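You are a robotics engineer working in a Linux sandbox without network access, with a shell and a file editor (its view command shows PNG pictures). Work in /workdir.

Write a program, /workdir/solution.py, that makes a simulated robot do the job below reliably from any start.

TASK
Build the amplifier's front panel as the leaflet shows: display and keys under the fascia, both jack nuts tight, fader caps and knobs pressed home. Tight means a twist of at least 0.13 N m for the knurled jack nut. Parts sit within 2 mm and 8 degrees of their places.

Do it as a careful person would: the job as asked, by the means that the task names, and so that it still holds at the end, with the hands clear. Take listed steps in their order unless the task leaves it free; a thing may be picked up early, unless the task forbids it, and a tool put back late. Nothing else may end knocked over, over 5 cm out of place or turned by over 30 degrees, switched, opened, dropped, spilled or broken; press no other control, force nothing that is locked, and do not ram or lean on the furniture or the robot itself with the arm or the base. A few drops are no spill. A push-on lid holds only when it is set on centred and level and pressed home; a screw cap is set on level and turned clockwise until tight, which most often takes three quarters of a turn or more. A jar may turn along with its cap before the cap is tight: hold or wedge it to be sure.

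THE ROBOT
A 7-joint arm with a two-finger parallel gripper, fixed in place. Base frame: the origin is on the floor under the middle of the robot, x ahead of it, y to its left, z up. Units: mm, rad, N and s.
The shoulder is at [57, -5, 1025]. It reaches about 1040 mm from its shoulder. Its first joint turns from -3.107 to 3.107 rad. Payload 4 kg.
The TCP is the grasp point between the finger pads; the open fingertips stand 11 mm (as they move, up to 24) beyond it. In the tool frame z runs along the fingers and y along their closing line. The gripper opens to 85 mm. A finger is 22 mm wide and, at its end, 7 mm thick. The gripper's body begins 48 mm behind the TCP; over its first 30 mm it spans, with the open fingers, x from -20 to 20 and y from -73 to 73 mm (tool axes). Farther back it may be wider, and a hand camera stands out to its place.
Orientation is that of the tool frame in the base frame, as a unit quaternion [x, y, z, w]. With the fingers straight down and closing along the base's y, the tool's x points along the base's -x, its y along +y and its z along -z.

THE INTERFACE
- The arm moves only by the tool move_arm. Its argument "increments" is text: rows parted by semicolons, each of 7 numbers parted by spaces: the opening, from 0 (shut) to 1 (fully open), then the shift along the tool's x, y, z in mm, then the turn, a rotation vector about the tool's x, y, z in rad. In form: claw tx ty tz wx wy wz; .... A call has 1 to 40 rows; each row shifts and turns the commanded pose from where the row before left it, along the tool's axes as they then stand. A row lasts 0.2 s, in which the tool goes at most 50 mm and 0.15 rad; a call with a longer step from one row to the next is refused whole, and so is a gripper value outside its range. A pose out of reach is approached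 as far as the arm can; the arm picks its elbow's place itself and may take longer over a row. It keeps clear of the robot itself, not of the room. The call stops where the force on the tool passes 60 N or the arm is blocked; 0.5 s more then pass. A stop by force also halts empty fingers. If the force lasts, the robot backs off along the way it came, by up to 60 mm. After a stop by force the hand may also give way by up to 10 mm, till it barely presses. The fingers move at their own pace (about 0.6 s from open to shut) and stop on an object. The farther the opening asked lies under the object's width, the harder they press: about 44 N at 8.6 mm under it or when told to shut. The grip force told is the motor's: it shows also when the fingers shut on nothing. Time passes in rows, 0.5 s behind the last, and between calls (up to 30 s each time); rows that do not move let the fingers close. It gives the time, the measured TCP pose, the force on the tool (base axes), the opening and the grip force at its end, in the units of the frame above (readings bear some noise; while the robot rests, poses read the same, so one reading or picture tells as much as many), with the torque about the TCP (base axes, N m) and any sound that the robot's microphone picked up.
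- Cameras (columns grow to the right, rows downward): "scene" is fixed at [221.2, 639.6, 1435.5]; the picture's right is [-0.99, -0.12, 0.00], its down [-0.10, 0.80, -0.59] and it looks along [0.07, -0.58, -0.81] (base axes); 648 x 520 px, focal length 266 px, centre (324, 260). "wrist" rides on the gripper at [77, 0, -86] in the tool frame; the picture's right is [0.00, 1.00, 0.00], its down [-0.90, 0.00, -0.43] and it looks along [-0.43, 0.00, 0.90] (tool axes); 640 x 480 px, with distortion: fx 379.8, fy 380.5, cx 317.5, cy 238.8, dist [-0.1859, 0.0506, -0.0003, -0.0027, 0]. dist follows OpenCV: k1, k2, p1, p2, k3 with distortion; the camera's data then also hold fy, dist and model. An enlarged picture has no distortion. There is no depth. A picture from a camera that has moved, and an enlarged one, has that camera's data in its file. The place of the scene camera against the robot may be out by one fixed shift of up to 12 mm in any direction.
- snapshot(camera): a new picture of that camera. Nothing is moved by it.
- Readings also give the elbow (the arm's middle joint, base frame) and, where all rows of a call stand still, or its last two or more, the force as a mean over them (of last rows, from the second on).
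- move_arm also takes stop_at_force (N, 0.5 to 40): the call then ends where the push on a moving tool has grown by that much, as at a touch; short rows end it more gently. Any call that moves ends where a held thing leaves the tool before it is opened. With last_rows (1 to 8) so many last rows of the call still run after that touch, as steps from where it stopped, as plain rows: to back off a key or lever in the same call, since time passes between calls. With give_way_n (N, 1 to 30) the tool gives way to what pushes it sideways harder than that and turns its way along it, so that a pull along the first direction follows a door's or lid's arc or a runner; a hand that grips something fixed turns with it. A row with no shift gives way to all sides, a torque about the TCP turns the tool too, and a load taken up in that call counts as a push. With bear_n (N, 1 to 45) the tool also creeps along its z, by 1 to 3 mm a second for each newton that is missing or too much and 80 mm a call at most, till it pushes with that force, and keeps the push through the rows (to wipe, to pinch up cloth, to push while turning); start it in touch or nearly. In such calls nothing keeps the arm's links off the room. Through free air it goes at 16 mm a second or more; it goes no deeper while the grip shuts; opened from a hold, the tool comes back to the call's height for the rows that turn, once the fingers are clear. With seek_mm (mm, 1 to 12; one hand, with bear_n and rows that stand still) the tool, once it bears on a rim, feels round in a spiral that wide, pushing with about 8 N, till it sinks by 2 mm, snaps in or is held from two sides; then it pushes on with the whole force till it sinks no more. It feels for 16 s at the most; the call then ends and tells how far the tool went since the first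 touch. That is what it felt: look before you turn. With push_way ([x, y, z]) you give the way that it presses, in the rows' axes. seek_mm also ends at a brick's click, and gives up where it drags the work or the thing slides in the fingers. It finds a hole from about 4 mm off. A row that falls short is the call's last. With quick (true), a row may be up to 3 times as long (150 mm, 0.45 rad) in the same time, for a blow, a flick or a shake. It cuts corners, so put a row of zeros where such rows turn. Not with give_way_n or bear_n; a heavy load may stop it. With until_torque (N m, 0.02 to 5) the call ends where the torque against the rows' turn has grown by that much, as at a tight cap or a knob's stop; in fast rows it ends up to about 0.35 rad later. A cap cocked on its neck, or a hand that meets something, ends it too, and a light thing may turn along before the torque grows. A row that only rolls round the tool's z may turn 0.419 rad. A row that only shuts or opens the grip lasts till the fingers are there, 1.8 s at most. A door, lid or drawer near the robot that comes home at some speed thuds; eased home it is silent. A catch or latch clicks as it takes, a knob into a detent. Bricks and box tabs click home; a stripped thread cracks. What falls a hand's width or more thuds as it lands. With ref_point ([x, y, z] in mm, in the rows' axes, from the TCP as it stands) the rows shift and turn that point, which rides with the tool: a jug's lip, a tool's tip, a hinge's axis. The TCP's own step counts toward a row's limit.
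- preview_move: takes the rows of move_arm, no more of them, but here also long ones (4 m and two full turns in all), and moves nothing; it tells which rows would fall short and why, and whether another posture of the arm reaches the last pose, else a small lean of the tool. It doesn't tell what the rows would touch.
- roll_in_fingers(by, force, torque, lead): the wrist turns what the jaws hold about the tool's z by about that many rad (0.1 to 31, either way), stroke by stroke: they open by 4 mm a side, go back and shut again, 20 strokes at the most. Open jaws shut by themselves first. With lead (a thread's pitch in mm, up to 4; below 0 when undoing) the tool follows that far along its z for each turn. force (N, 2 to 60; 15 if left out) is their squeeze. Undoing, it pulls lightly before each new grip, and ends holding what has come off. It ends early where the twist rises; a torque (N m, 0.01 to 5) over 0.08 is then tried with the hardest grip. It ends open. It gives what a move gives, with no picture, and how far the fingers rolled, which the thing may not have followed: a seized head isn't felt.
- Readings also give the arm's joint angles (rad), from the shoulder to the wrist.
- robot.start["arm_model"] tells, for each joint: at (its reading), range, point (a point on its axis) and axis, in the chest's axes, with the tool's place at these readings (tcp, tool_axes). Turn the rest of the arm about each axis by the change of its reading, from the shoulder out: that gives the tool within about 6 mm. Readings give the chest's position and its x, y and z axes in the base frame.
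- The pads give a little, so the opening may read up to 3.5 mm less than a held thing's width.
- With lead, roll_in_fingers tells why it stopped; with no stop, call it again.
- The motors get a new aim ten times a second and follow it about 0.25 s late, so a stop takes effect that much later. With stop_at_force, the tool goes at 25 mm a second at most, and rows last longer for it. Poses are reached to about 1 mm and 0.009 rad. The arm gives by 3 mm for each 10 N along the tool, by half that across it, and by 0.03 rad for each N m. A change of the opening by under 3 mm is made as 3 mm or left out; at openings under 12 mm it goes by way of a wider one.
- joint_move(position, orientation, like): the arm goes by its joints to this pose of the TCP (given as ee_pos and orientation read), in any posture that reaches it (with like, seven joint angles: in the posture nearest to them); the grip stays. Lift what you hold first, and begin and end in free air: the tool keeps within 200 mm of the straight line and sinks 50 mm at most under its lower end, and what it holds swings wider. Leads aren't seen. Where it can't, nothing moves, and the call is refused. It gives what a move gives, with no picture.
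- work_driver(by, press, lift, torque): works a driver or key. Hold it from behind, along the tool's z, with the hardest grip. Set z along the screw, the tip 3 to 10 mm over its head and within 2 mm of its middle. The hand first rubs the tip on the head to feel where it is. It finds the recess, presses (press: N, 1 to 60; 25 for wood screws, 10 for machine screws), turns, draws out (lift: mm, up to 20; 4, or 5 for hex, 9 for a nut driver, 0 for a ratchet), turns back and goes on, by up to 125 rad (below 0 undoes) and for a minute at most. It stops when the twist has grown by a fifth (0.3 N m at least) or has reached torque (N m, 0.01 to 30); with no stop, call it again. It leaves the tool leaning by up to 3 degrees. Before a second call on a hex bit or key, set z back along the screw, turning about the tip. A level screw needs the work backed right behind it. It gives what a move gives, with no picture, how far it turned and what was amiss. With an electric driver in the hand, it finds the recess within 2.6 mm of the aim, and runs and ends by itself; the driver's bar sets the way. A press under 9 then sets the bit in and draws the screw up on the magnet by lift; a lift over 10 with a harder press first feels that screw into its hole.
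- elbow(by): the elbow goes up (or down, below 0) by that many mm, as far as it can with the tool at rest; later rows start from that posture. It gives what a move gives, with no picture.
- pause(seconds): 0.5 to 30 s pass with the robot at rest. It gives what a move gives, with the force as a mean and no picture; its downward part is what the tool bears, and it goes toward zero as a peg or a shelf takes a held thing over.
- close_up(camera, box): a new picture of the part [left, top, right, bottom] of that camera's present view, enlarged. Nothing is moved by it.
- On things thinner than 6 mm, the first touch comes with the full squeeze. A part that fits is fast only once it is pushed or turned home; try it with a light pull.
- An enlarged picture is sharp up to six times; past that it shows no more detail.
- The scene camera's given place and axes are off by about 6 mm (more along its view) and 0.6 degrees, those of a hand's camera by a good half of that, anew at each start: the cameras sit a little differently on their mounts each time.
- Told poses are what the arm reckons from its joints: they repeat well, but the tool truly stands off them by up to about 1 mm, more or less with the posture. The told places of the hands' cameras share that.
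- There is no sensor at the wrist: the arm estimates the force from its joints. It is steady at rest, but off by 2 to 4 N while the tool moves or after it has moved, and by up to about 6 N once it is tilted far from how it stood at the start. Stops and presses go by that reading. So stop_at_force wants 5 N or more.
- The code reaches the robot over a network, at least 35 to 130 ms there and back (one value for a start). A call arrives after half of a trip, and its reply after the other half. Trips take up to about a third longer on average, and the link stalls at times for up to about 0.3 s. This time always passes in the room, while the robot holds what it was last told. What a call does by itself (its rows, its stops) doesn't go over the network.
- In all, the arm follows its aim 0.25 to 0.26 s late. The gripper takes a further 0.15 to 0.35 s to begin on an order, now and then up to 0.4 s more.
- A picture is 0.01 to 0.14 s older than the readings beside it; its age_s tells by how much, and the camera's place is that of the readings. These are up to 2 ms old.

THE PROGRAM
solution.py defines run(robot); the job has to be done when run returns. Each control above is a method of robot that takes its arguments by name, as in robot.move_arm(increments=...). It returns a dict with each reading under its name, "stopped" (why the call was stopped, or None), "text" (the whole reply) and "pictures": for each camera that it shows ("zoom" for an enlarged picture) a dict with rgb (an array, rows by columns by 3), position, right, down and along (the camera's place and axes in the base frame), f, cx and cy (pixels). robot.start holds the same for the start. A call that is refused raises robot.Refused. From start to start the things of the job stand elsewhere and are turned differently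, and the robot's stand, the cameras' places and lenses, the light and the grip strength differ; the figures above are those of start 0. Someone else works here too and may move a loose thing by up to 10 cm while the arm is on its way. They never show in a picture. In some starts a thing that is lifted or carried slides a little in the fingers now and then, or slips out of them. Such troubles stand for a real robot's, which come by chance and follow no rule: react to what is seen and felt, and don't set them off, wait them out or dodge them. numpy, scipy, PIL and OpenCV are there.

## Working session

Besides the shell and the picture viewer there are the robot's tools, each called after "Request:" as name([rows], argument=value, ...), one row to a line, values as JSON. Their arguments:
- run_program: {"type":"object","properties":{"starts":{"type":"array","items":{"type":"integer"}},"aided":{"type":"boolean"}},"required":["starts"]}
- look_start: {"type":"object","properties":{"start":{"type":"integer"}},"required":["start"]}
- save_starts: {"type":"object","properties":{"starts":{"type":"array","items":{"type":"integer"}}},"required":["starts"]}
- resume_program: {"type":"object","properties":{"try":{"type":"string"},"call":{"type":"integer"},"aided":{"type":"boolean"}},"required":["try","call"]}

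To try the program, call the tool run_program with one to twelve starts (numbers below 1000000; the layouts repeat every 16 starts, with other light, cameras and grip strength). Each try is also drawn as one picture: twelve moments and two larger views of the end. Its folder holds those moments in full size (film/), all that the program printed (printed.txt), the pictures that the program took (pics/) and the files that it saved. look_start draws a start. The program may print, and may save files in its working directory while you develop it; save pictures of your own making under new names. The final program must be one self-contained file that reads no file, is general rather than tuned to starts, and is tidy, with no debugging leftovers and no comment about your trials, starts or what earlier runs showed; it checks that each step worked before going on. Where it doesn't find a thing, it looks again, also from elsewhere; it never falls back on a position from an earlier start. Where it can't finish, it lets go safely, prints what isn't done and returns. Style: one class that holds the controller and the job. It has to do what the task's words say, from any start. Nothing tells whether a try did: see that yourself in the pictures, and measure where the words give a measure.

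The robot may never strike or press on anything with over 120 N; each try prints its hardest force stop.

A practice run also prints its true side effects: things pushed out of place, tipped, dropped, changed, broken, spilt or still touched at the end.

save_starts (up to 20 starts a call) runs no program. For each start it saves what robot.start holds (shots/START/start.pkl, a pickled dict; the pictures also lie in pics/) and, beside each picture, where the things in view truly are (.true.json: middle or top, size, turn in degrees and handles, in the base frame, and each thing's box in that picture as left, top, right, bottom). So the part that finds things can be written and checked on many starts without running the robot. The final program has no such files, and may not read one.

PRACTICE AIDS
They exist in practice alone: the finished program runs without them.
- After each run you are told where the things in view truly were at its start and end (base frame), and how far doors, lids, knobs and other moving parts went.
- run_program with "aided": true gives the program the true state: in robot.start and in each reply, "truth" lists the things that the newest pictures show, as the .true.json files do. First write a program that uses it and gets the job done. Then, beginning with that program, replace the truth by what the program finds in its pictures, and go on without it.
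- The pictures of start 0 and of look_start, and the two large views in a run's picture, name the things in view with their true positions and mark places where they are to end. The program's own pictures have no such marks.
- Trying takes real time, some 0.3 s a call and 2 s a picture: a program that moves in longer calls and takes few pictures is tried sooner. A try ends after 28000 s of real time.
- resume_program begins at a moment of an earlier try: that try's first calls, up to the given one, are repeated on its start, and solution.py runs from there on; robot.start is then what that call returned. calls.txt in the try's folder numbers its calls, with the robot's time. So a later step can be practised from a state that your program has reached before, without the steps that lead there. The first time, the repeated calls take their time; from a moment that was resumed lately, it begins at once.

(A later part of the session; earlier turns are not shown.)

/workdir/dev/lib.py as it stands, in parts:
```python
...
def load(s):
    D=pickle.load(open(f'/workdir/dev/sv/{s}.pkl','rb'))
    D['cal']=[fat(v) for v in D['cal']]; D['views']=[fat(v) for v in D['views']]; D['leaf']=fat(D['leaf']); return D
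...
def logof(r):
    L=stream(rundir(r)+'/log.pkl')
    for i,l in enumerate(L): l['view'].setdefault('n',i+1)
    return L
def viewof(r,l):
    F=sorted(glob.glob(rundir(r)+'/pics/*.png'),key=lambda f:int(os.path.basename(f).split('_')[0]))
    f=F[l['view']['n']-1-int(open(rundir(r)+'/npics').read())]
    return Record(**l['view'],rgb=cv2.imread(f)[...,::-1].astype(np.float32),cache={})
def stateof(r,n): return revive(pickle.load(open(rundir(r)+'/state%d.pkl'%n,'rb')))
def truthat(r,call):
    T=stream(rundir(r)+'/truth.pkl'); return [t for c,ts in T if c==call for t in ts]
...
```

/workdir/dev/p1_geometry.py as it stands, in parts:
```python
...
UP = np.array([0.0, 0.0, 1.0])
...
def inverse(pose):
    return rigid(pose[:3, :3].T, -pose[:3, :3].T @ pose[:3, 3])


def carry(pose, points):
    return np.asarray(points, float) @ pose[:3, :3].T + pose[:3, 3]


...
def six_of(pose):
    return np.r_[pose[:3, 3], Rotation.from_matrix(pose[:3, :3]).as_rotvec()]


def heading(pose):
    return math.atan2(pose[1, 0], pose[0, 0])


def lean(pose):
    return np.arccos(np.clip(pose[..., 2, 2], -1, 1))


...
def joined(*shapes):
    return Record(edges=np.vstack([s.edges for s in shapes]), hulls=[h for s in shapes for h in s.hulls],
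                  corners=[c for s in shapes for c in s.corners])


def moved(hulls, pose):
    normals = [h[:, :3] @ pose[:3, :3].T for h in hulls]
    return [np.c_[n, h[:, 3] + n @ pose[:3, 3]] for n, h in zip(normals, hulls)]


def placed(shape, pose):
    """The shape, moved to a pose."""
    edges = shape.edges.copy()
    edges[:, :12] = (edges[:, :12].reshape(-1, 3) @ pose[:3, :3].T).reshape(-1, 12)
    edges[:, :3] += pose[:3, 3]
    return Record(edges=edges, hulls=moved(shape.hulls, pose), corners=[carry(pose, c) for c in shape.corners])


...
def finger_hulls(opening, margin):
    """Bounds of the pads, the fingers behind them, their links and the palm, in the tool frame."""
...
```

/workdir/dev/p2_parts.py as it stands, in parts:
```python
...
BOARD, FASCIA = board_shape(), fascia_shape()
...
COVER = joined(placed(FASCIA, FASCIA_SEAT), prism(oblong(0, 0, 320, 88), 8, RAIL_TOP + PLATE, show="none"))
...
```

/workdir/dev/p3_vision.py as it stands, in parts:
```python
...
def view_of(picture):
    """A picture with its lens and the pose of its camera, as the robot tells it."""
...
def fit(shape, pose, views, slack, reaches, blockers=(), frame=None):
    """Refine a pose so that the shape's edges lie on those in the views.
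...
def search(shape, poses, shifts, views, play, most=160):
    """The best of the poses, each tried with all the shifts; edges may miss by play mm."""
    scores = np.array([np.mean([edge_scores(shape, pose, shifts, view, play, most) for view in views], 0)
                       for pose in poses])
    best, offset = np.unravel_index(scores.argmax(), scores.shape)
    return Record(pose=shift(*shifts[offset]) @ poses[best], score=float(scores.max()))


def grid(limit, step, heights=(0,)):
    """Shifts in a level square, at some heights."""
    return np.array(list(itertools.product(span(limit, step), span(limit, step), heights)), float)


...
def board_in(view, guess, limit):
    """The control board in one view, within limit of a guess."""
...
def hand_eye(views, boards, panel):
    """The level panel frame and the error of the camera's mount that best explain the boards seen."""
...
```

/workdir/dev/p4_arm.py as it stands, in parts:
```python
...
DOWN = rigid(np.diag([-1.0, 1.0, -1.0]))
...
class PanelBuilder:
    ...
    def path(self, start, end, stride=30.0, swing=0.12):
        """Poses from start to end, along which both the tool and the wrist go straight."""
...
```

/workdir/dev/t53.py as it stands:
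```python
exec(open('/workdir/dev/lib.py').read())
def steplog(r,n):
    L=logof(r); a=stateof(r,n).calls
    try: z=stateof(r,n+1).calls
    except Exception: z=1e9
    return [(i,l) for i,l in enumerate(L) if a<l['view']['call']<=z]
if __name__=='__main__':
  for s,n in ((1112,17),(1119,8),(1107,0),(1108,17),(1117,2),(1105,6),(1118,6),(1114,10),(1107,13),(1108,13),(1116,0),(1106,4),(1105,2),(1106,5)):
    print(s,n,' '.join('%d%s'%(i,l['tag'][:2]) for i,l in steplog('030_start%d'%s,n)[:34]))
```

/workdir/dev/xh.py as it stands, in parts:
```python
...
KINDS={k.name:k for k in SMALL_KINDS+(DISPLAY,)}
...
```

View /tmp/a.png

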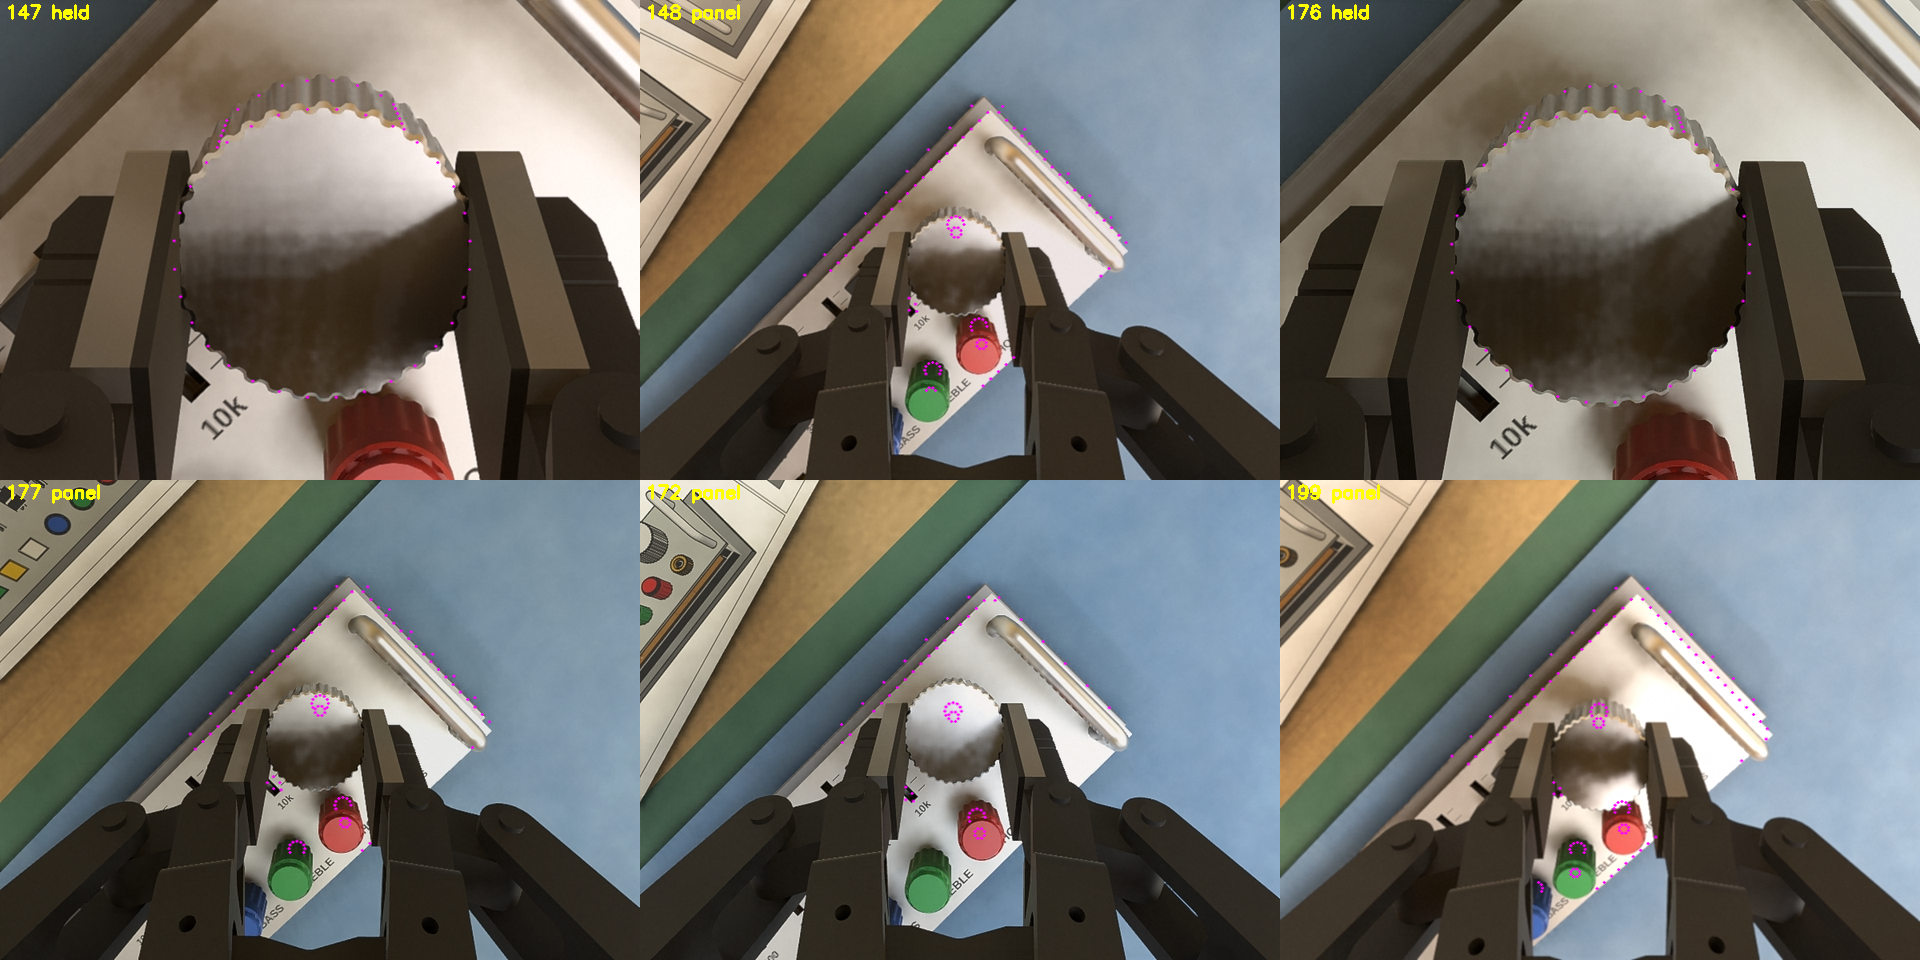

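```bash
cd /workdir && cat > dev/t66.py <<'E'
exec(open('/workdir/dev/t53.py').read().split("if __name__")[0])
import sys
for d in sorted(sum([glob.glob('/workdir/runs/'+a) for a in sys.argv[1:]],[])):
    r=os.path.basename(d); out=[]
    for n in (3,5,7,8,9,13,14,16,17):
        b=stateof(r,n); SL=steplog(r,n)
        for (i,h),(j,l) in zip(SL,SL[1:]):
            if l['tag']=='panel' and h['tag']=='held':
                v=viewof(r,l); bl=moved(KINDS[h['kind']].shape.hulls,h['pose'])
                controls=joined(BOARD,*[placed(k.shape,s) for k,s in b.mounted]); shape=joined(controls,COVER) if b.covered else controls
                rough = search(shape, [b.panel], grid(6, 0.5), [v], 0.5, 300).pose
                near, far = [fit(shape, pose, [v], (1.5, 1.5, 0.5, 0.003, 0.003, 0.005), (2, 1.5, 1, 0.7), bl) for pose in (b.panel, rough)]
                f = far if far.support > near.support + 0.1 else near; s=f.support
                old=l.get('covered',l.get('board'))
                if b.covered:
                    f,old=[fit(controls,p,[v],(.4,.4,0,0,0,0),(1.5,1,.7),bl+moved(COVER.hulls,p)) for p in (f.pose,old)]; old=old.pose
                p=carry(inverse(b.panel),h['pose'][:3,3])-16*UP
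                out.append('%d:%.2f%s(%.1f,%.1f)'%(n,s,'F'*(s!=near.support),*(carry(inverse(old)@f.pose,p)-p)[:2])); break
    print(r[-4:],' '.join(out))
E
sed -i "s/'F'\*(s!=near.support)/'F'*int(s!=near.support)/" dev/t66.py; time python dev/t66.py '033_*' 032_start1118
```

```text
1118 3:0.85(0.0,-0.0) 5:0.80(0.0,0.0) 7:0.79(-0.1,0.1) 8:0.82(-0.0,-0.0) 9:0.83(0.0,0.0) 13:0.79(0.1,0.0) 14:0.69(-0.0,-0.0) 16:0.68(-0.3,-0.0) 17:0.66(-3.0,-1.2)
1120 3:0.80(-0.0,0.0) 5:0.81(0.0,0.1) 7:0.78(0.1,-0.0) 8:0.71(-0.0,-0.1) 9:0.74(-0.1,-0.2) 13:0.75(0.1,0.0) 14:0.74(-0.0,0.0) 16:0.70(0.0,0.1) 17:0.82(0.3,0.4)
1121 3:0.77(0.0,-0.0) 5:0.83(0.0,0.1) 7:0.65(0.1,-0.1) 8:0.83(0.0,0.0) 9:0.77(-0.0,-0.0) 13:0.74(-0.3,-0.0) 14:0.65(-0.1,-0.1) 16:0.59(-0.4,0.0) 17:0.62(-1.3,-1.3)
1122 3:0.84(0.0,0.0) 5:0.71(0.1,-0.0) 7:0.68(0.0,-0.0) 8:0.87(0.0,0.1) 9:0.88(0.0,0.0) 13:0.86(-0.1,0.0) 14:0.73(0.1,0.0) 16:0.82(0.0,0.0) 17:0.83(0.1,0.2)
1123 3:0.83(0.0,0.0) 5:0.76(0.2,0.2) 7:0.69(0.0,-0.1) 8:0.84(-0.0,-0.0) 9:0.82(0.1,0.1) 13:0.76(0.0,0.1) 14:0.68(-0.1,-0.0) 16:0.64(-0.2,-0.0) 17:0.72(0.0,-0.4)
1124 3:0.87(-0.0,0.0) 5:0.80(-0.1,-0.0) 7:0.62(-0.0,0.0) 8:0.84(-0.0,0.1) 9:0.78(-0.0,-0.0) 13:0.72(-0.3,-0.1) 14:0.63(-0.0,-0.1) 16:0.65(-0.3,0.0) 17:0.60(-3.2,-1.1)
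1125 3:0.85(-0.0,0.1) 5:0.80(0.2,0.1) 7:0.66(-0.0,-0.0) 8:0.87(-0.1,0.0) 9:0.77(-0.1,-0.1) 13:0.67(-0.0,0.0) 14:0.73(0.0,-0.0) 16:0.67(-0.1,0.0) 17:0.84(0.1,0.2)
1126 3:0.84(-0.0,0.0) 5:0.75(0.0,-0.0) 7:0.71(0.1,-0.2) 8:0.85(0.0,0.1) 9:0.78(-0.1,-0.2) 13:0.78(-0.1,-0.0) 14:0.70(-0.1,-0.1) 16:0.71(-0.0,-0.0) 17:0.67(-0.0,0.0)
1127 3:0.83(0.0,-0.0) 5:0.73F(0.3,0.1) 7:0.64(0.3,-0.4) 8:0.77F(-0.0,0.0) 9:0.77F(-0.0,0.1) 13:0.71(-0.0,0.2) 14:0.73(0.2,0.1) 16:0.76(0.1,0.0) 17:0.86(0.0,0.2)
1132 3:0.83(-0.0,0.0) 5:0.78(0.1,0.0) 7:0.75(0.0,0.0) 8:0.78(-0.0,-0.0) 9:0.86(-0.1,0.0) 13:0.69(-0.1,-0.1) 14:0.65(-0.1,-0.1) 16:0.63(-0.2,-0.1) 17:0.65(0.1,0.1)
1133 3:0.84(-0.0,0.1) 5:0.79(-0.1,-0.0) 7:0.75(0.0,0.0) 8:0.85(0.0,-0.0) 9:0.79(-0.0,-0.1) 13:0.84(0.2,0.0) 14:0.78(-0.0,0.0) 16:0.85(0.0,0.0) 17:0.78(-0.3,-0.1)
1134 3:0.83(-0.0,0.1) 5:0.80(0.2,0.0) 7:0.70(0.0,-0.0) 8:0.79(0.1,-0.0) 9:0.84(-0.0,-0.0) 13:0.71(0.1,0.0) 14:0.62(-0.0,-0.0) 16:0.66(-0.2,-0.0) 17:0.64(-3.4,-1.0)
1135 3:0.84(0.0,-0.0) 5:0.83(-0.2,0.0) 7:0.70(0.0,-0.0) 8:0.84(0.0,0.0) 9:0.78(-0.0,0.1) 13:0.79(0.1,0.0) 14:0.71(0.0,-0.0) 16:0.77(0.0,0.0) 17:0.70(0.1,0.2)
real	0m38.461s
user	0m38.334s
sys	0m0.260s
```

```bash
cd /workdir && awk '/^== 6/{f=1} /^== 7/{f=0} f' runs/033_start1127/notes.txt | grep -E "seated|^fascia|panel" | cut -c1-150; echo; cat runs/033_*/notes.txt runs/032_*/notes.txt| grep "seated 0.[6-9]" | cut -c1-80; echo;  awk '/^== 0/{f=1} /^== 1/{f=0} f' runs/033_start1120/notes.txt | tail -9 | cut -c1-600; awk '$1>=116 && $1<=126' runs/033_start1120/joints.txt | cut -d' ' -f1,2,4-18
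```

```text
  panel 0.87 94 [ 0.64 -0.48  0.08  0.43 -0.05  0.37]
  seated 0.89 [-0.75  3.32  1.23  9.37  2.89 -0.09]
fascia 0.84 [-0.24  4.53 36.77  0.54  0.11 -0.05]
  panel 0.43 47 [ 0.43  0.54 -0.03  0.18  0.3   1.16]
  seated 0.89 [0.41 3.29 1.02 8.12 1.72 0.06]
fascia 0.83 [ 0.27  4.49 36.88  0.63  0.21  0.01]
  panel 0.43 48 [ 0.03  0.17 -0.13 -0.09  0.05  0.75]
  seated 0.69 [-0.06  0.91  1.44  6.07 -1.48 -6.3 ]

  seated 0.91 [-0.28 -0.35  0.78 -3.35  1.61 -0.48]
  seated 0.90 [ 0.87  0.7   1.09 -3.89  0.61  0.6 ]
  seated 0.93 [-0.22  1.47  0.6   0.99  0.87 -3.72]
  seated 0.92 [ 0.57  0.6   0.61 -4.9  -0.7   0.29]
  seated 0.92 [ 0.39  1.48  1.   -5.4   3.93  1.37]
  seated 0.94 [ 0.39  0.79  1.02 -3.28  2.57  0.45]
  seated 0.91 [-0.44  0.15  0.63 -3.73  2.17 -0.12]
  seated 0.89 [-0.75  3.32  1.23  9.37  2.89 -0.09]
  seated 0.89 [0.41 3.29 1.02 8.12 1.72 0.06]
  seated 0.69 [-0.06  0.91  1.44  6.07 -1.48 -6.3 ]
  seated 0.95 [ 0.14  1.08  0.83 -0.79  1.57  1.61]
  seated 0.94 [-0.36 -0.03  0.71  0.28  0.62  0.97]
  seated 0.95 [ 0.53  0.86  0.58 -5.26 -1.09 -1.19]
  seated 0.90 [ 1.09 -0.29  0.52  1.26 -1.37  1.48]
  seated 0.94 [-0.13  0.92  0.58 -4.   -0.22  2.01]
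  seated 0.88 [-0.05  1.89  1.29 -2.63  0.1   0.89]
  seated 0.88 [-0.02 -0.79  0.43 -1.57  0.42  1.31]
  seated 0.92 [-0.63  0.6   0.61  3.19  2.49 -0.59]
  seated 0.85 [-0.64  1.3   1.21 -6.34  0.33  3.15]
  seated 0.92 [ 0.01  1.24  0.57 -1.41 -0.02  1.18]
  seated 0.86 [ 0.06  0.61  0.84  1.43 -0.94 -0.37]
  seated 0.91 [-0.88 -0.31  3.36  2.54 23.13  4.93]
  seated 0.94 [-0.8  -0.8   3.65  2.06 20.37  0.91]
  seated 0.93 [-0.04 -0.6   3.44  1.88 21.42  0.79]
  seated 0.93 [-0.39 -0.51  3.69  2.55 21.39 -0.62]
  seated 0.93 [ 0.27  1.23  1.05 -1.66  4.56  0.  ]
  seated 0.95 [ 0.1   0.83  0.65 -0.43  1.35  0.61]
  seated 0.93 [ 0.32  0.9   0.58 -0.78  1.33  2.28]

  held 0.68/94 0.67/92 0.67/93 [ 0.18  0.19  0.25  1.13 -3.91 -2.73]
  panel 0.87 157 [ 0.35 -0.2   0.29 -0.09  0.88  0.16]
  push -0.5,0.0,11.2 F0,0,0 | 0.1,-0.5,9.1 F1,0,-1 | 0.2,-0.3,8.0 F1,0,2 | 0.0,0.1,6.6 F2,-1,2 | 0.1,0.0,6.1 F1,-1,5 | 0.1,-0.3,5.7 F1,-4,10 | 0.3,-0.2,4.2 F1,-6,14
  panel 0.79 121 [-0.06  0.27  0.11  0.02  0.67 -0.15]
  check 0.71 [ 0.21 -0.08  4.74  2.08  2.41 -0.31]
  ** call 122 move_arm stopped in row 3: the force on the tool passed its limit at 60 N (the readings are from after the stop); the commanded pose is now the measured one w 0.0 [538.2, 453.5, 815.3]
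  push -0.3,-0.2,9.2 F0,0,0 | -0.0,0.1,7.3 F0,-1,1 | -0.1,0.3,5.9 F1,-1,1 | -0.2,0.5,5.0 F1,-1,3 | -0.3,0.4,5.0 F0,-1,6 | -0.3,0.4,5.0 F-0,-3,11 | -0.2,0.5,4.6 F-0,-5,16
  panel 0.78 118 [ 0.04 -0.04  0.15  0.08  0.78  0.01]
  check 0.72 [ 0.12 -0.06  0.02  0.88  1.4  -0.36]
116 244.4 0.817 1.042 0.168 0.873 -0.154 1.237 0.206 538.2 453.4 822.0 0.0 -0.2 -0.6 0.7
117 245.4 0.817 1.044 0.168 0.874 -0.154 1.236 0.206 538.3 453.6 820.6 0.0 -0.1 -1.3 1.2
118 246.4 0.817 1.045 0.168 0.874 -0.154 1.234 0.206 538.3 453.9 819.7 0.0 0.3 -1.2 2.9
119 247.4 0.817 1.044 0.166 0.88 -0.154 1.229 0.206 538.2 453.8 819.7 0.0 -0.2 -0.4 5.6
120 248.4 0.817 1.044 0.166 0.88 -0.154 1.227 0.206 538.2 453.8 819.7 0.0 -1.8 -1.9 10.9
121 249.3 0.817 1.045 0.166 0.878 -0.154 1.227 0.206 538.3 453.8 819.3 0.0 -3.4 -3.5 16.0
122 250.7 0.817 1.051 0.164 0.878 -0.152 1.225 0.206 538.2 453.5 815.3 0.0 -1.1 -0.8 1.0
123 251.5 0.817 1.051 0.164 0.88 -0.152 1.225 0.206 538.3 453.5 815.3 0.0 -1.0 -0.7 0.5
124 252.3 0.815 1.021 0.164 0.846 -0.147 1.288 0.201 538.3 453.5 844.5 0.0 -0.8 -0.2 -1.0
125 253.7 0.808 1.126 0.175 0.529 -0.138 1.564 0.161 545.7 464.1 871.1 85.2 0.3 -0.3 -0.9
```

```bash
cd /workdir && for d in runs/033_* runs/032_*; do echo ${d: -4} $(grep -m1 -A3 "^cal" $d/notes.txt | tr '\n' ' ' | sed 's/cal //g; s/fits.*//' | cut -c1-200); done; grep "  panel" runs/033_start1127/notes.txt | head -24
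```

```text
1120 0.93 0.94 0.95 0.98 0.97 0.92 0.97 [581.21 389.57 748.85 0. 0. -39.3 ] [ 0.38 -2.78 -0.61 5.26 3.42 5.38]
1121 0.95 0.97 0.97 0.98 0.95 0.96 0.99 [627.86 336.74 748.68 0. 0. -39.81] [ 1.32 -2.44 2.74 -1.02 -0.3 5.18]
1122 0.93 0.94 0.89 0.98 0.96 0.98 0.97 [307.54 584.71 748.77 0. 0. 1.55] [-0.3 -0.39 3.03 -0.56 0.36 1.08]
1123 0.93 0.93 0.93 0.96 0.97 0.97 0.97 [696.29 267.48 748.65 0. 0. -43.81] [-2.43 -0.65 -3.83 4.44 -4.25 -3.34]
1124 0.96 0.95 0.95 0.98 0.97 0.97 0.98 [676.2 275.67 747.91 0. 0. -47.46] [-1.73 -2.77 -1.67 -0.64 -4.91 0.06]
1125 0.94 0.95 0.93 0.99 0.97 0.98 0.98 [629.26 214.21 747.82 0. 0. -50.54] [-1.2 -0.65 2.86 -3.12 0.68 0.7 ]
1126 0.94 0.94 0.93 0.97 0.97 0.98 0.98 [332.62 528.62 749.08 0. 0. -6.22] [-0.7 0.66 0.55 1.14 -3.71 3.37]
1127 0.95 0.93 0.89 0.96 0.96 0.98 0.97 [651.06 260.24 748.65 0. 0. -42.72] [-0.21 -1.16 7.02 2.36 -5.61 18.16]
1132 0.94 0.94 0.91 0.97 0.96 0.98 0.97 [ 512.65 -280.4 748.95 0. 0. -89.74] [ 1.78 -2.17 3.66 -0.82 2.14 7.53]
1133 0.94 0.95 0.93 0.96 0.96 0.95 0.98 [638.04 242.76 750.57 0. 0. -49.12] [-2.6 -1.66 -3.92 1.55 0.08 3.34]
1134 0.95 0.93 0.95 0.96 0.96 0.97 0.96 [666.02 332.47 749.4 0. 0. -44.95] [ 1.59 0.62 0.99 0.27 -5.13 -1.18]
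1135 0.94 0.96 0.91 0.96 0.96 0.96 0.97 [ 545.76 -166.7 748.38 0. 0. -85.39] [-0.68 -2.27 2.78 -0.51 -2. -2.89]
1105 0.95 0.93 0.95 0.97 0.96 0.97 0.96 [627.25 336.66 749.04 0. 0. -40.12] [ 0.82 -3.64 0.96 5.2 0.34 1.83]
1106 0.93 0.95 0.93 0.96 0.94 0.91 0.98 [307.66 584.95 748.24 0. 0. 1.73] [-3.2 -2.88 8.05 -3.14 3.65 -4.28]
1107 0.98 0.96 0.94 0.97 0.96 0.98 0.98 [697.58 267.06 749.06 0. 0. -43.63] [-4.2 1.33 4.67 -1.74 0.46 3.63]
1108 0.95 0.94 0.93 0.95 0.96 0.96 0.96 [676.46 275.33 748.43 0. 0. -47.53] [ 1.12 -0.24 -2.77 0.01 1.37 6.48]
1109 0.96 0.96 0.93 0.96 0.96 0.95 0.98 [629.93 214.22 748.31 0. 0. -50.48] [ 2.87 2.79 -5.82 -1.37 1.45 3.12]
1110 0.94 0.94 0.94 0.97 0.94 0.91 0.98 [332.67 528.8 747.82 0. 0. -6.48] [-0.83 -1.1 -5.06 -2.13 -1.62 3.25]
1111 0.92 0.92 0.92 0.95 0.96 0.98 0.97 [650.26 260.5 748.62 0. 0. -41.83] [ -2.93 -4.09 -10.33 0.91 -0.89 2.42]
1113 0.95 0.96 0.95 0.98 0.94 0.94 0.98 [716.6 227.4 748.64 0. 0. -46.42] [ 2.06 -2.09 6.78 -1.65 -3.27 -0.84]
1114 0.93 0.93 0.89 0.96 0.97 0.93 0.99 [ 502.91 -342.37 748.17 -0. -0. -96.28] [ 0.42 -3.08 -5.27 -1.17 2.97 5.48]
1117 0.93 0.95 0.90 0.97 0.98 0.97 0.98 [638.36 241.15 748.14 0. 0. -49.48] [-0.08 0.99 1.97 -6.67 0.51 4.06]
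1118 0.95 0.91 0.94 0.95 0.97 0.96 0.97 [665.8 332.66 749.04 0. 0. -44.95] [-0.23 1.45 6.24 0.64 4.34 0.74]
1119 0.93 0.91 0.88 0.97 0.94 0.98 0.95 [ 543.42 -165.02 748.94 0. 0. -85.62] [ 1.59 -2.68 4.21 1.35 1.39 4.27]
  panel 0.85 122 [-1.11 -1.57  0.06  0.34 -0.32  0.93]
  panel 0.79 122 [ 0.31 -0.02  0.2   0.27  0.17 -1.49]
  panel 0.86 202 [ 0.92 -0.07  0.49  1.18  0.36 -0.31]
  panel 0.75 74 [-0.4  -0.25  0.19  0.09  0.35  0.39]
  panel 0.91 155 [-0.1   1.02 -0.02 -0.1  -0.31  0.7 ]
  panel 0.76 68 [ 0.6  -0.47  0.27  0.02  0.43 -1.23]
  panel 0.91 170 [-0.59  0.92  0.1   0.01  0.02  1.2 ]
  panel 0.85 73 [ 0.25 -0.46 -0.    0.12 -0.04 -1.11]
  panel 0.92 168 [-0.28  1.2   0.28  0.36  0.12  1.03]
  panel 0.94 92 [ 0.24 -0.66  0.08  0.13 -0.26 -1.04]
  panel 0.87 47 [-0.98 -1.95 -0.07  0.06 -0.26  0.4 ]
  panel 0.84 53 [ 0.33 -0.04 -0.09  0.02 -0.57 -0.13]
  panel 0.87 94 [ 0.64 -0.48  0.08  0.43 -0.05  0.37]
  panel 0.43 47 [ 0.43  0.54 -0.03  0.18  0.3   1.16]
  panel 0.43 48 [ 0.03  0.17 -0.13 -0.09  0.05  0.75]
  panel 0.87 158 [-0.14  0.89  0.65  0.14  0.17 -6.27]
  panel 1.00 51 [-0.91  0.23  0.03  0.07 -0.32  0.01]
  panel 0.89 209 [ 0.15  5.19  0.37  1.17 -2.04  1.03]
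  panel 0.83 68 [ 0.16 -0.73  0.09 -0.1  -0.46 -0.68]
  panel 0.83 191 [-1.12 -1.78  0.43  1.16  0.13  0.58]
  panel 0.94 183 [-0.41 -0.13 -0.07  1.52 -0.34 -1.26]
  panel 0.89 181 [ 0.04  1.01  0.44 -0.4  -0.75 -0.33]
  panel 0.96 191 [-0.13  0.39  0.16  1.   -0.03 -0.89]
  panel 0.86 164 [-0.1   1.08  0.48 -0.46 -0.77  1.49]
```

```bash
cd /workdir && ls runs/033_start1127/pics | sort -n | head -12 | tr '\n' ' '; cat runs/033_start1127/pics/$(ls runs/033_start1127/pics | sort -n | grep json | head -1) 2>/dev/null| head -c 600; python - <<'E'
exec(open('/workdir/dev/t53.py').read().split("if __name__")[0])
r='033_start1127'
print(' '.join('%d%s@%d'%(i,l['tag'][:2],l['view']['call']) for n in (6,7) for i,l in steplog(r,n) if l['tag']!='survey'))
L=logof(r); P0=stateof(r,0).panel
for i,l in enumerate(L):
    if l['tag'] in('panel','seated') and i<125:
        P=l.get('board',l.get('covered',l.get('fascia'))); t=[t for t in truthat(r,l['view']['call']) if 'display' in t['name'] or 'fascia' in t['name']]
        T=l['view']['tool']
        print(i,l['tag'],six_of(inverse(P0)@P)[[0,1,2,5]]*[1,1,1,1e3],'yaw %.0f lean %.2f'%(57.3*heading(inverse(P0)@T),lean(T@DOWN)),[(x['name'][:3],carry(inverse(P0),x['centre']).round(1).tolist()) for x in t])
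E
```

```text
000_scene.json 000_scene.png 000_wrist.json 000_wrist.png 003_wrist.json 003_wrist.png 005_wrist.json 005_wrist.png 008_wrist.json 008_wrist.png 010_wrist.json 010_wrist.png {"position": [401.0, 489.3, 1275.8], "right": [-0.9963, -0.0854, 0.0], "down": [-0.0683, 0.7962, -0.6011], "along": [0.0513, -0.5989, -0.7992], "f": 217.2, "cx": 324.0, "cy": 260.0, "age_s": 0.098}51pa@199 52fa@201 53fa@208 54fa@210 55fa@212 56se@231 57se@233 65pa@249 66fa@251 67fa@256 68fa@258 69fa@260 70se@281 71se@283 79pa@302 80fa@304 81fa@310 82fa@312 83fa@314 84se@336 85se@341 93wi@357 94cl@358 95cl@359 96ta@361 97he@367 98pa@368 99pa@445 100ch@445
12 panel [-1.11 -1.57  0.06  0.93] yaw -0 lean 0.01 [('fas', [2.0, -130.5, 17.3]), ('dis', [-74.7, 21.9, 57.3])]
13 panel [-0.8  -1.59  0.2  -0.56] yaw 90 lean 0.14 [('fas', [2.0, -130.5, 17.3]), ('dis', [-74.8, 20.5, 34.3])]
20 panel [ 0.12 -1.65  0.49 -0.88] yaw 90 lean 0.00 [('fas', [2.0, -130.5, 17.3]), ('dis', [-74.8, 20.5, 34.3])]
21 panel [-0.27 -1.9   0.19 -0.48] yaw 90 lean 0.15 [('fas', [2.0, -130.5, 17.3]), ('dis', [-74.8, 20.5, 34.3])]
27 panel [-0.37 -0.89 -0.02  0.22] yaw 0 lean 0.01 [('fas', [2.0, -130.5, 17.3]), ('dis', [-74.8, 20.5, 34.3])]
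28 panel [ 0.23 -1.36  0.27 -1.01] yaw 90 lean 0.15 [('fas', [2.0, -130.5, 17.3]), ('dis', [-74.8, 20.5, 34.3])]
34 panel [-0.37 -0.44  0.1   0.19] yaw 0 lean 0.01 [('fas', [2.0, -130.5, 17.3]), ('dis', [-74.8, 20.5, 34.3])]
35 panel [-0.12 -0.91 -0.   -0.92] yaw 90 lean 0.15 [('fas', [2.0, -130.5, 17.3]), ('dis', [-74.8, 20.5, 34.3])]
41 panel [-0.4   0.29  0.28  0.11] yaw 0 lean 0.00 [('fas', [2.0, -130.5, 17.3]), ('dis', [-74.8, 20.5, 34.3])]
42 panel [-0.16 -0.37  0.08 -0.93] yaw 90 lean 0.15 [('fas', [2.0, -130.5, 17.3]), ('dis', [-74.8, 20.5, 34.3])]
48 panel [-1.14 -2.32 -0.07 -0.53] yaw -0 lean 0.00 [('fas', [2.0, -130.5, 17.3]), ('dis', [-74.8, 20.5, 34.3])]
49 panel [-0.81 -2.37 -0.09 -0.66] yaw 90 lean 0.15 [('fas', [2.0, -130.5, 17.3]), ('dis', [-74.8, 20.5, 34.3])]
51 panel [-0.17 -2.84  0.08 -0.28] yaw 90 lean 0.00 [('fas', [2.0, -130.5, 17.3]), ('dis', [-74.8, 20.5, 34.3])]
56 seated [-0.92  0.48 37.03 -0.37] yaw 90 lean 0.15 [('fas', [-1.3, -0.2, 53.3]), ('dis', [-74.8, 20.5, 34.3])]
57 seated [-0.92  0.48 37.03 -0.37] yaw 90 lean 0.45 [('fas', [-1.3, -0.2, 53.3]), ('dis', [-74.8, 20.5, 34.3])]
65 panel [ 0.26 -2.31 -0.03  0.88] yaw 90 lean 0.00 [('fas', [-1.3, -0.2, 53.3]), ('dis', [-74.8, 20.5, 34.3])]
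70 seated [ 0.24  0.45 36.82 -0.22] yaw 90 lean 0.15 [('fas', [-0.6, 0.5, 53.3]), ('dis', [-74.8, 20.5, 34.3])]
71 seated [ 0.24  0.45 36.82 -0.22] yaw 90 lean 0.45 [('fas', [-0.6, 0.5, 53.3]), ('dis', [-74.8, 20.5, 34.3])]
79 panel [-0.14 -2.67 -0.13  0.47] yaw 90 lean 0.00 [('fas', [-0.6, 0.5, 53.3]), ('dis', [-74.8, 20.5, 34.3])]
84 seated [-0.23 -1.93 37.24 -6.58] yaw 90 lean 0.15 [('fas', [-1.3, -0.2, 53.3]), ('dis', [-74.8, 20.5, 34.3])]
85 seated [-0.23 -1.93 37.24 -6.58] yaw 90 lean 0.45 [('fas', [-1.3, -0.2, 53.3]), ('dis', [-74.8, 20.5, 34.3])]
98 panel [-0.31 -1.95  0.65 -6.56] yaw 75 lean 0.01 [('fas', [-1.3, -0.2, 53.3]), ('dis', [-74.8, 20.5, 34.3])]
99 panel [-0.92 -2.27  0.03 -6.54] yaw 90 lean 0.15 [('fas', [-1.3, -0.2, 53.3]), ('dis', [-74.8, 20.5, 34.3])]
105 panel [-0.61  2.32  0.37 -5.52] yaw 59 lean 0.01 [('fas', [-1.3, -0.2, 53.3]), ('dis', [-74.8, 20.5, 34.3])]
106 panel [-0.3   1.6   0.09 -6.2 ] yaw 89 lean 0.08 [('fas', [-1.3, -0.2, 53.3]), ('dis', [-74.8, 20.5, 34.3])]
112 panel [-1.3  -0.08  0.43 -5.62] yaw 90 lean 0.00 [('fas', [-1.3, -0.2, 53.3]), ('dis', [-74.8, 20.5, 34.3])]
113 panel [-1.53 -0.67 -0.07 -6.88] yaw 89 lean 0.10 [('fas', [-1.3, -0.2, 53.3]), ('dis', [-74.8, 20.5, 34.3])]
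119 panel [-1.36 -0.16  0.44 -7.21] yaw -0 lean 0.00 [('fas', [-1.3, -0.2, 53.3]), ('dis', [-74.8, 20.5, 34.3])]
120 panel [-1.33 -0.16  0.16 -8.1 ] yaw 89 lean 0.08 [('fas', [-1.3, -0.2, 53.3]), ('dis', [-74.8, 20.5, 34.3])]
```

```bash
cd /workdir && cat > dev/t67.py <<'E'
exec(open('/workdir/dev/t53.py').read().split("if __name__")[0])
for d in sorted(glob.glob('/workdir/runs/033_*')):
    r=os.path.basename(d); L=logof(r); b=stateof(r,0); P0=b.panel
    F=sorted(glob.glob(d+'/pics/*wrist.png'),key=lambda f:int(os.path.basename(f).split('_')[0]))[1:]
    n=L[0]['view']['n']-1; V=[]
    for f in F[n-7:n]:
        p=json.load(open(f[:-3]+'json')); p['rgb']=cv2.imread(f)[...,::-1]; v=view_of(p); v.hand=moved(finger_hulls(85,2),v.told@inverse(b.mount)); V.append(v)
    l=[l for _,l in steplog(r,6) if l['tag']=='panel'][0]
    for l in (l,L[2]):
        v=viewof(r,l); v.camera=v.told; V.append(v)
    B=[board_in(v,P0,18) for v in V]
    out=[]
    for k in (7,9):
        P,E=hand_eye(V[:k],B[:k],P0); out.append('%.1f %s'%(1e3*heading(inverse(P0)@P),six_of(E)*S))
    X=[(carry(inverse(P0),l['view']['tool'][:3,3])[0],l['board']) for l in L if l['tag']=='panel' and 'board' in l][1:13]
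    slope=np.polyfit([x for x,_ in X],[carry(inverse(P0)@P,(x,0,0))[1] for x,P in X],1)[0]
    print(r[-4:],*out,'%.2f %.2f'%(B[7].support,B[8].support),'slope %.1f'%(1e3*slope))
E
python dev/t67.py
```

```text
1120 0.5 [ 0.28 -2.89 -0.61  4.91  4.17  5.18] -0.9 [ 0.86 -3.02 -0.65  4.19  1.05  5.65] 0.68 0.91 slope -1.3
1121 -0.2 [ 1.3  -2.45  2.68 -0.96  0.05  5.38] -1.3 [ 1.64 -2.39  2.68 -0.86 -1.77  5.99] 0.69 0.94 slope 0.2
1122 0.2 [-0.3  -0.41  3.03 -0.66  0.44  0.86] 6.3 [-0.42 -0.41  3.03 -0.82  2.11 -4.83] 0.68 0.95 slope 6.2
1123 0.1 [-2.41 -0.78 -3.85  3.67 -4.72 -3.5 ] -1.0 [-2.6  -0.82 -3.76  3.69 -4.11 -2.06] 0.64 0.97 slope -0.0
1124 0.1 [-1.66 -2.84 -1.68 -1.03 -5.23 -0.07] 4.6 [-2.33 -2.5  -1.83 -0.16 -1.35 -3.58] 0.67 0.96 slope 3.4
1125 0.1 [-1.18 -0.75  2.88 -3.57  0.83  0.71] 1.0 [-1.4  -0.55  2.9  -2.69  2.01  0.36] 0.64 0.94 slope 0.1
1126 0.3 [-0.72  0.55  0.53  0.55 -3.67  3.01] -2.9 [-0.87  0.58  0.49  0.49 -3.63  6.33] 0.68 0.94 slope -2.5
1127 0.1 [-0.24 -1.17  7.    2.35 -5.37 18.03] 19.2 [-1.63 -1.46  6.69  1.08  5.29  0.78] 0.48 0.97 slope 18.5
1132 -0.1 [ 1.76 -2.18  3.64 -0.86  2.3   7.57] 2.6 [ 1.7  -2.29  3.65 -1.43  2.82  5.28] 0.70 0.96 slope 3.4
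1133 -0.2 [-2.6  -1.74 -3.92  1.09  0.04  3.56] -0.4 [-2.6  -1.84 -3.9   0.7  -0.07  3.91] 0.68 0.95 slope -0.1
1134 0.0 [ 1.58  0.57  1.01 -0.07 -5.4  -1.28] 1.8 [ 1.55  0.58  0.99 -0.08 -4.86 -3.16] 0.69 0.98 slope 3.0
1135 0.0 [-0.67 -2.41  2.81 -1.1  -2.2  -2.98] -6.0 [-0.41 -2.29  2.78 -0.94 -4.58  2.86] 0.70 0.98 slope -5.5
```

```bash
cd /workdir; wc -l dev/p*_*.py; cat dev/ed.py; cat dev/final.py; cat dev/mk.sh
```

```text
  177 dev/p1_geometry.py
  109 dev/p2_parts.py
  256 dev/p3_vision.py
  344 dev/p3b_find.py
  107 dev/p3c_room.py
  244 dev/p4_arm.py
  644 dev/p5_job.py
 1881 total
import re
def sub(f,a,b,n=1):
    s=open(f).read(); assert s.count(a)>=1,(f,a); assert n!=1 or s.count(a)==1,(f,a,s.count(a)); open(f,'w').write(s.replace(a,b))
def between(f,a,b,new):
    s=open(f).read(); i=s.index(a); j=s.index(b,i+1) if b else len(s); open(f,'w').write(s[:i]+new+s[j:])
P1,P2,P3,P3B,P3C,P4,P5,XH=['/workdir/dev/'+n+'.py' for n in 'p1_geometry p2_parts p3_vision p3b_find p3c_room p4_arm p5_job xh'.split()]
import glob,re,ast
out=[]
for f in sorted(glob.glob('/workdir/dev/p[0-9]*_*.py')):
    for l in open(f).read().split('\n'):
        if l.rstrip().endswith('#D'): continue
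        out.append(l.replace('#F ',''))
s='\n'.join(out).rstrip()+'\n\n\ndef run(robot):\n    PanelBuilder(robot).build()\n'
s=re.sub(r'\n{4,}','\n\n\n',s); s=re.sub(r'\n{3,}(    )',r'\n\n\1',s); s=re.sub(r'\n+(# -{20,})',r'\n\n\n\1',s)
ast.parse(s); open('/workdir/solution.py','w').write(s); print(len(s.split('\n')),'lines')
cd /workdir; cat dev/p[0-9]*_*.py dev/xh.py dev/$1.py > solution.py; python -c "import ast;ast.parse(open('solution.py').read())"
```

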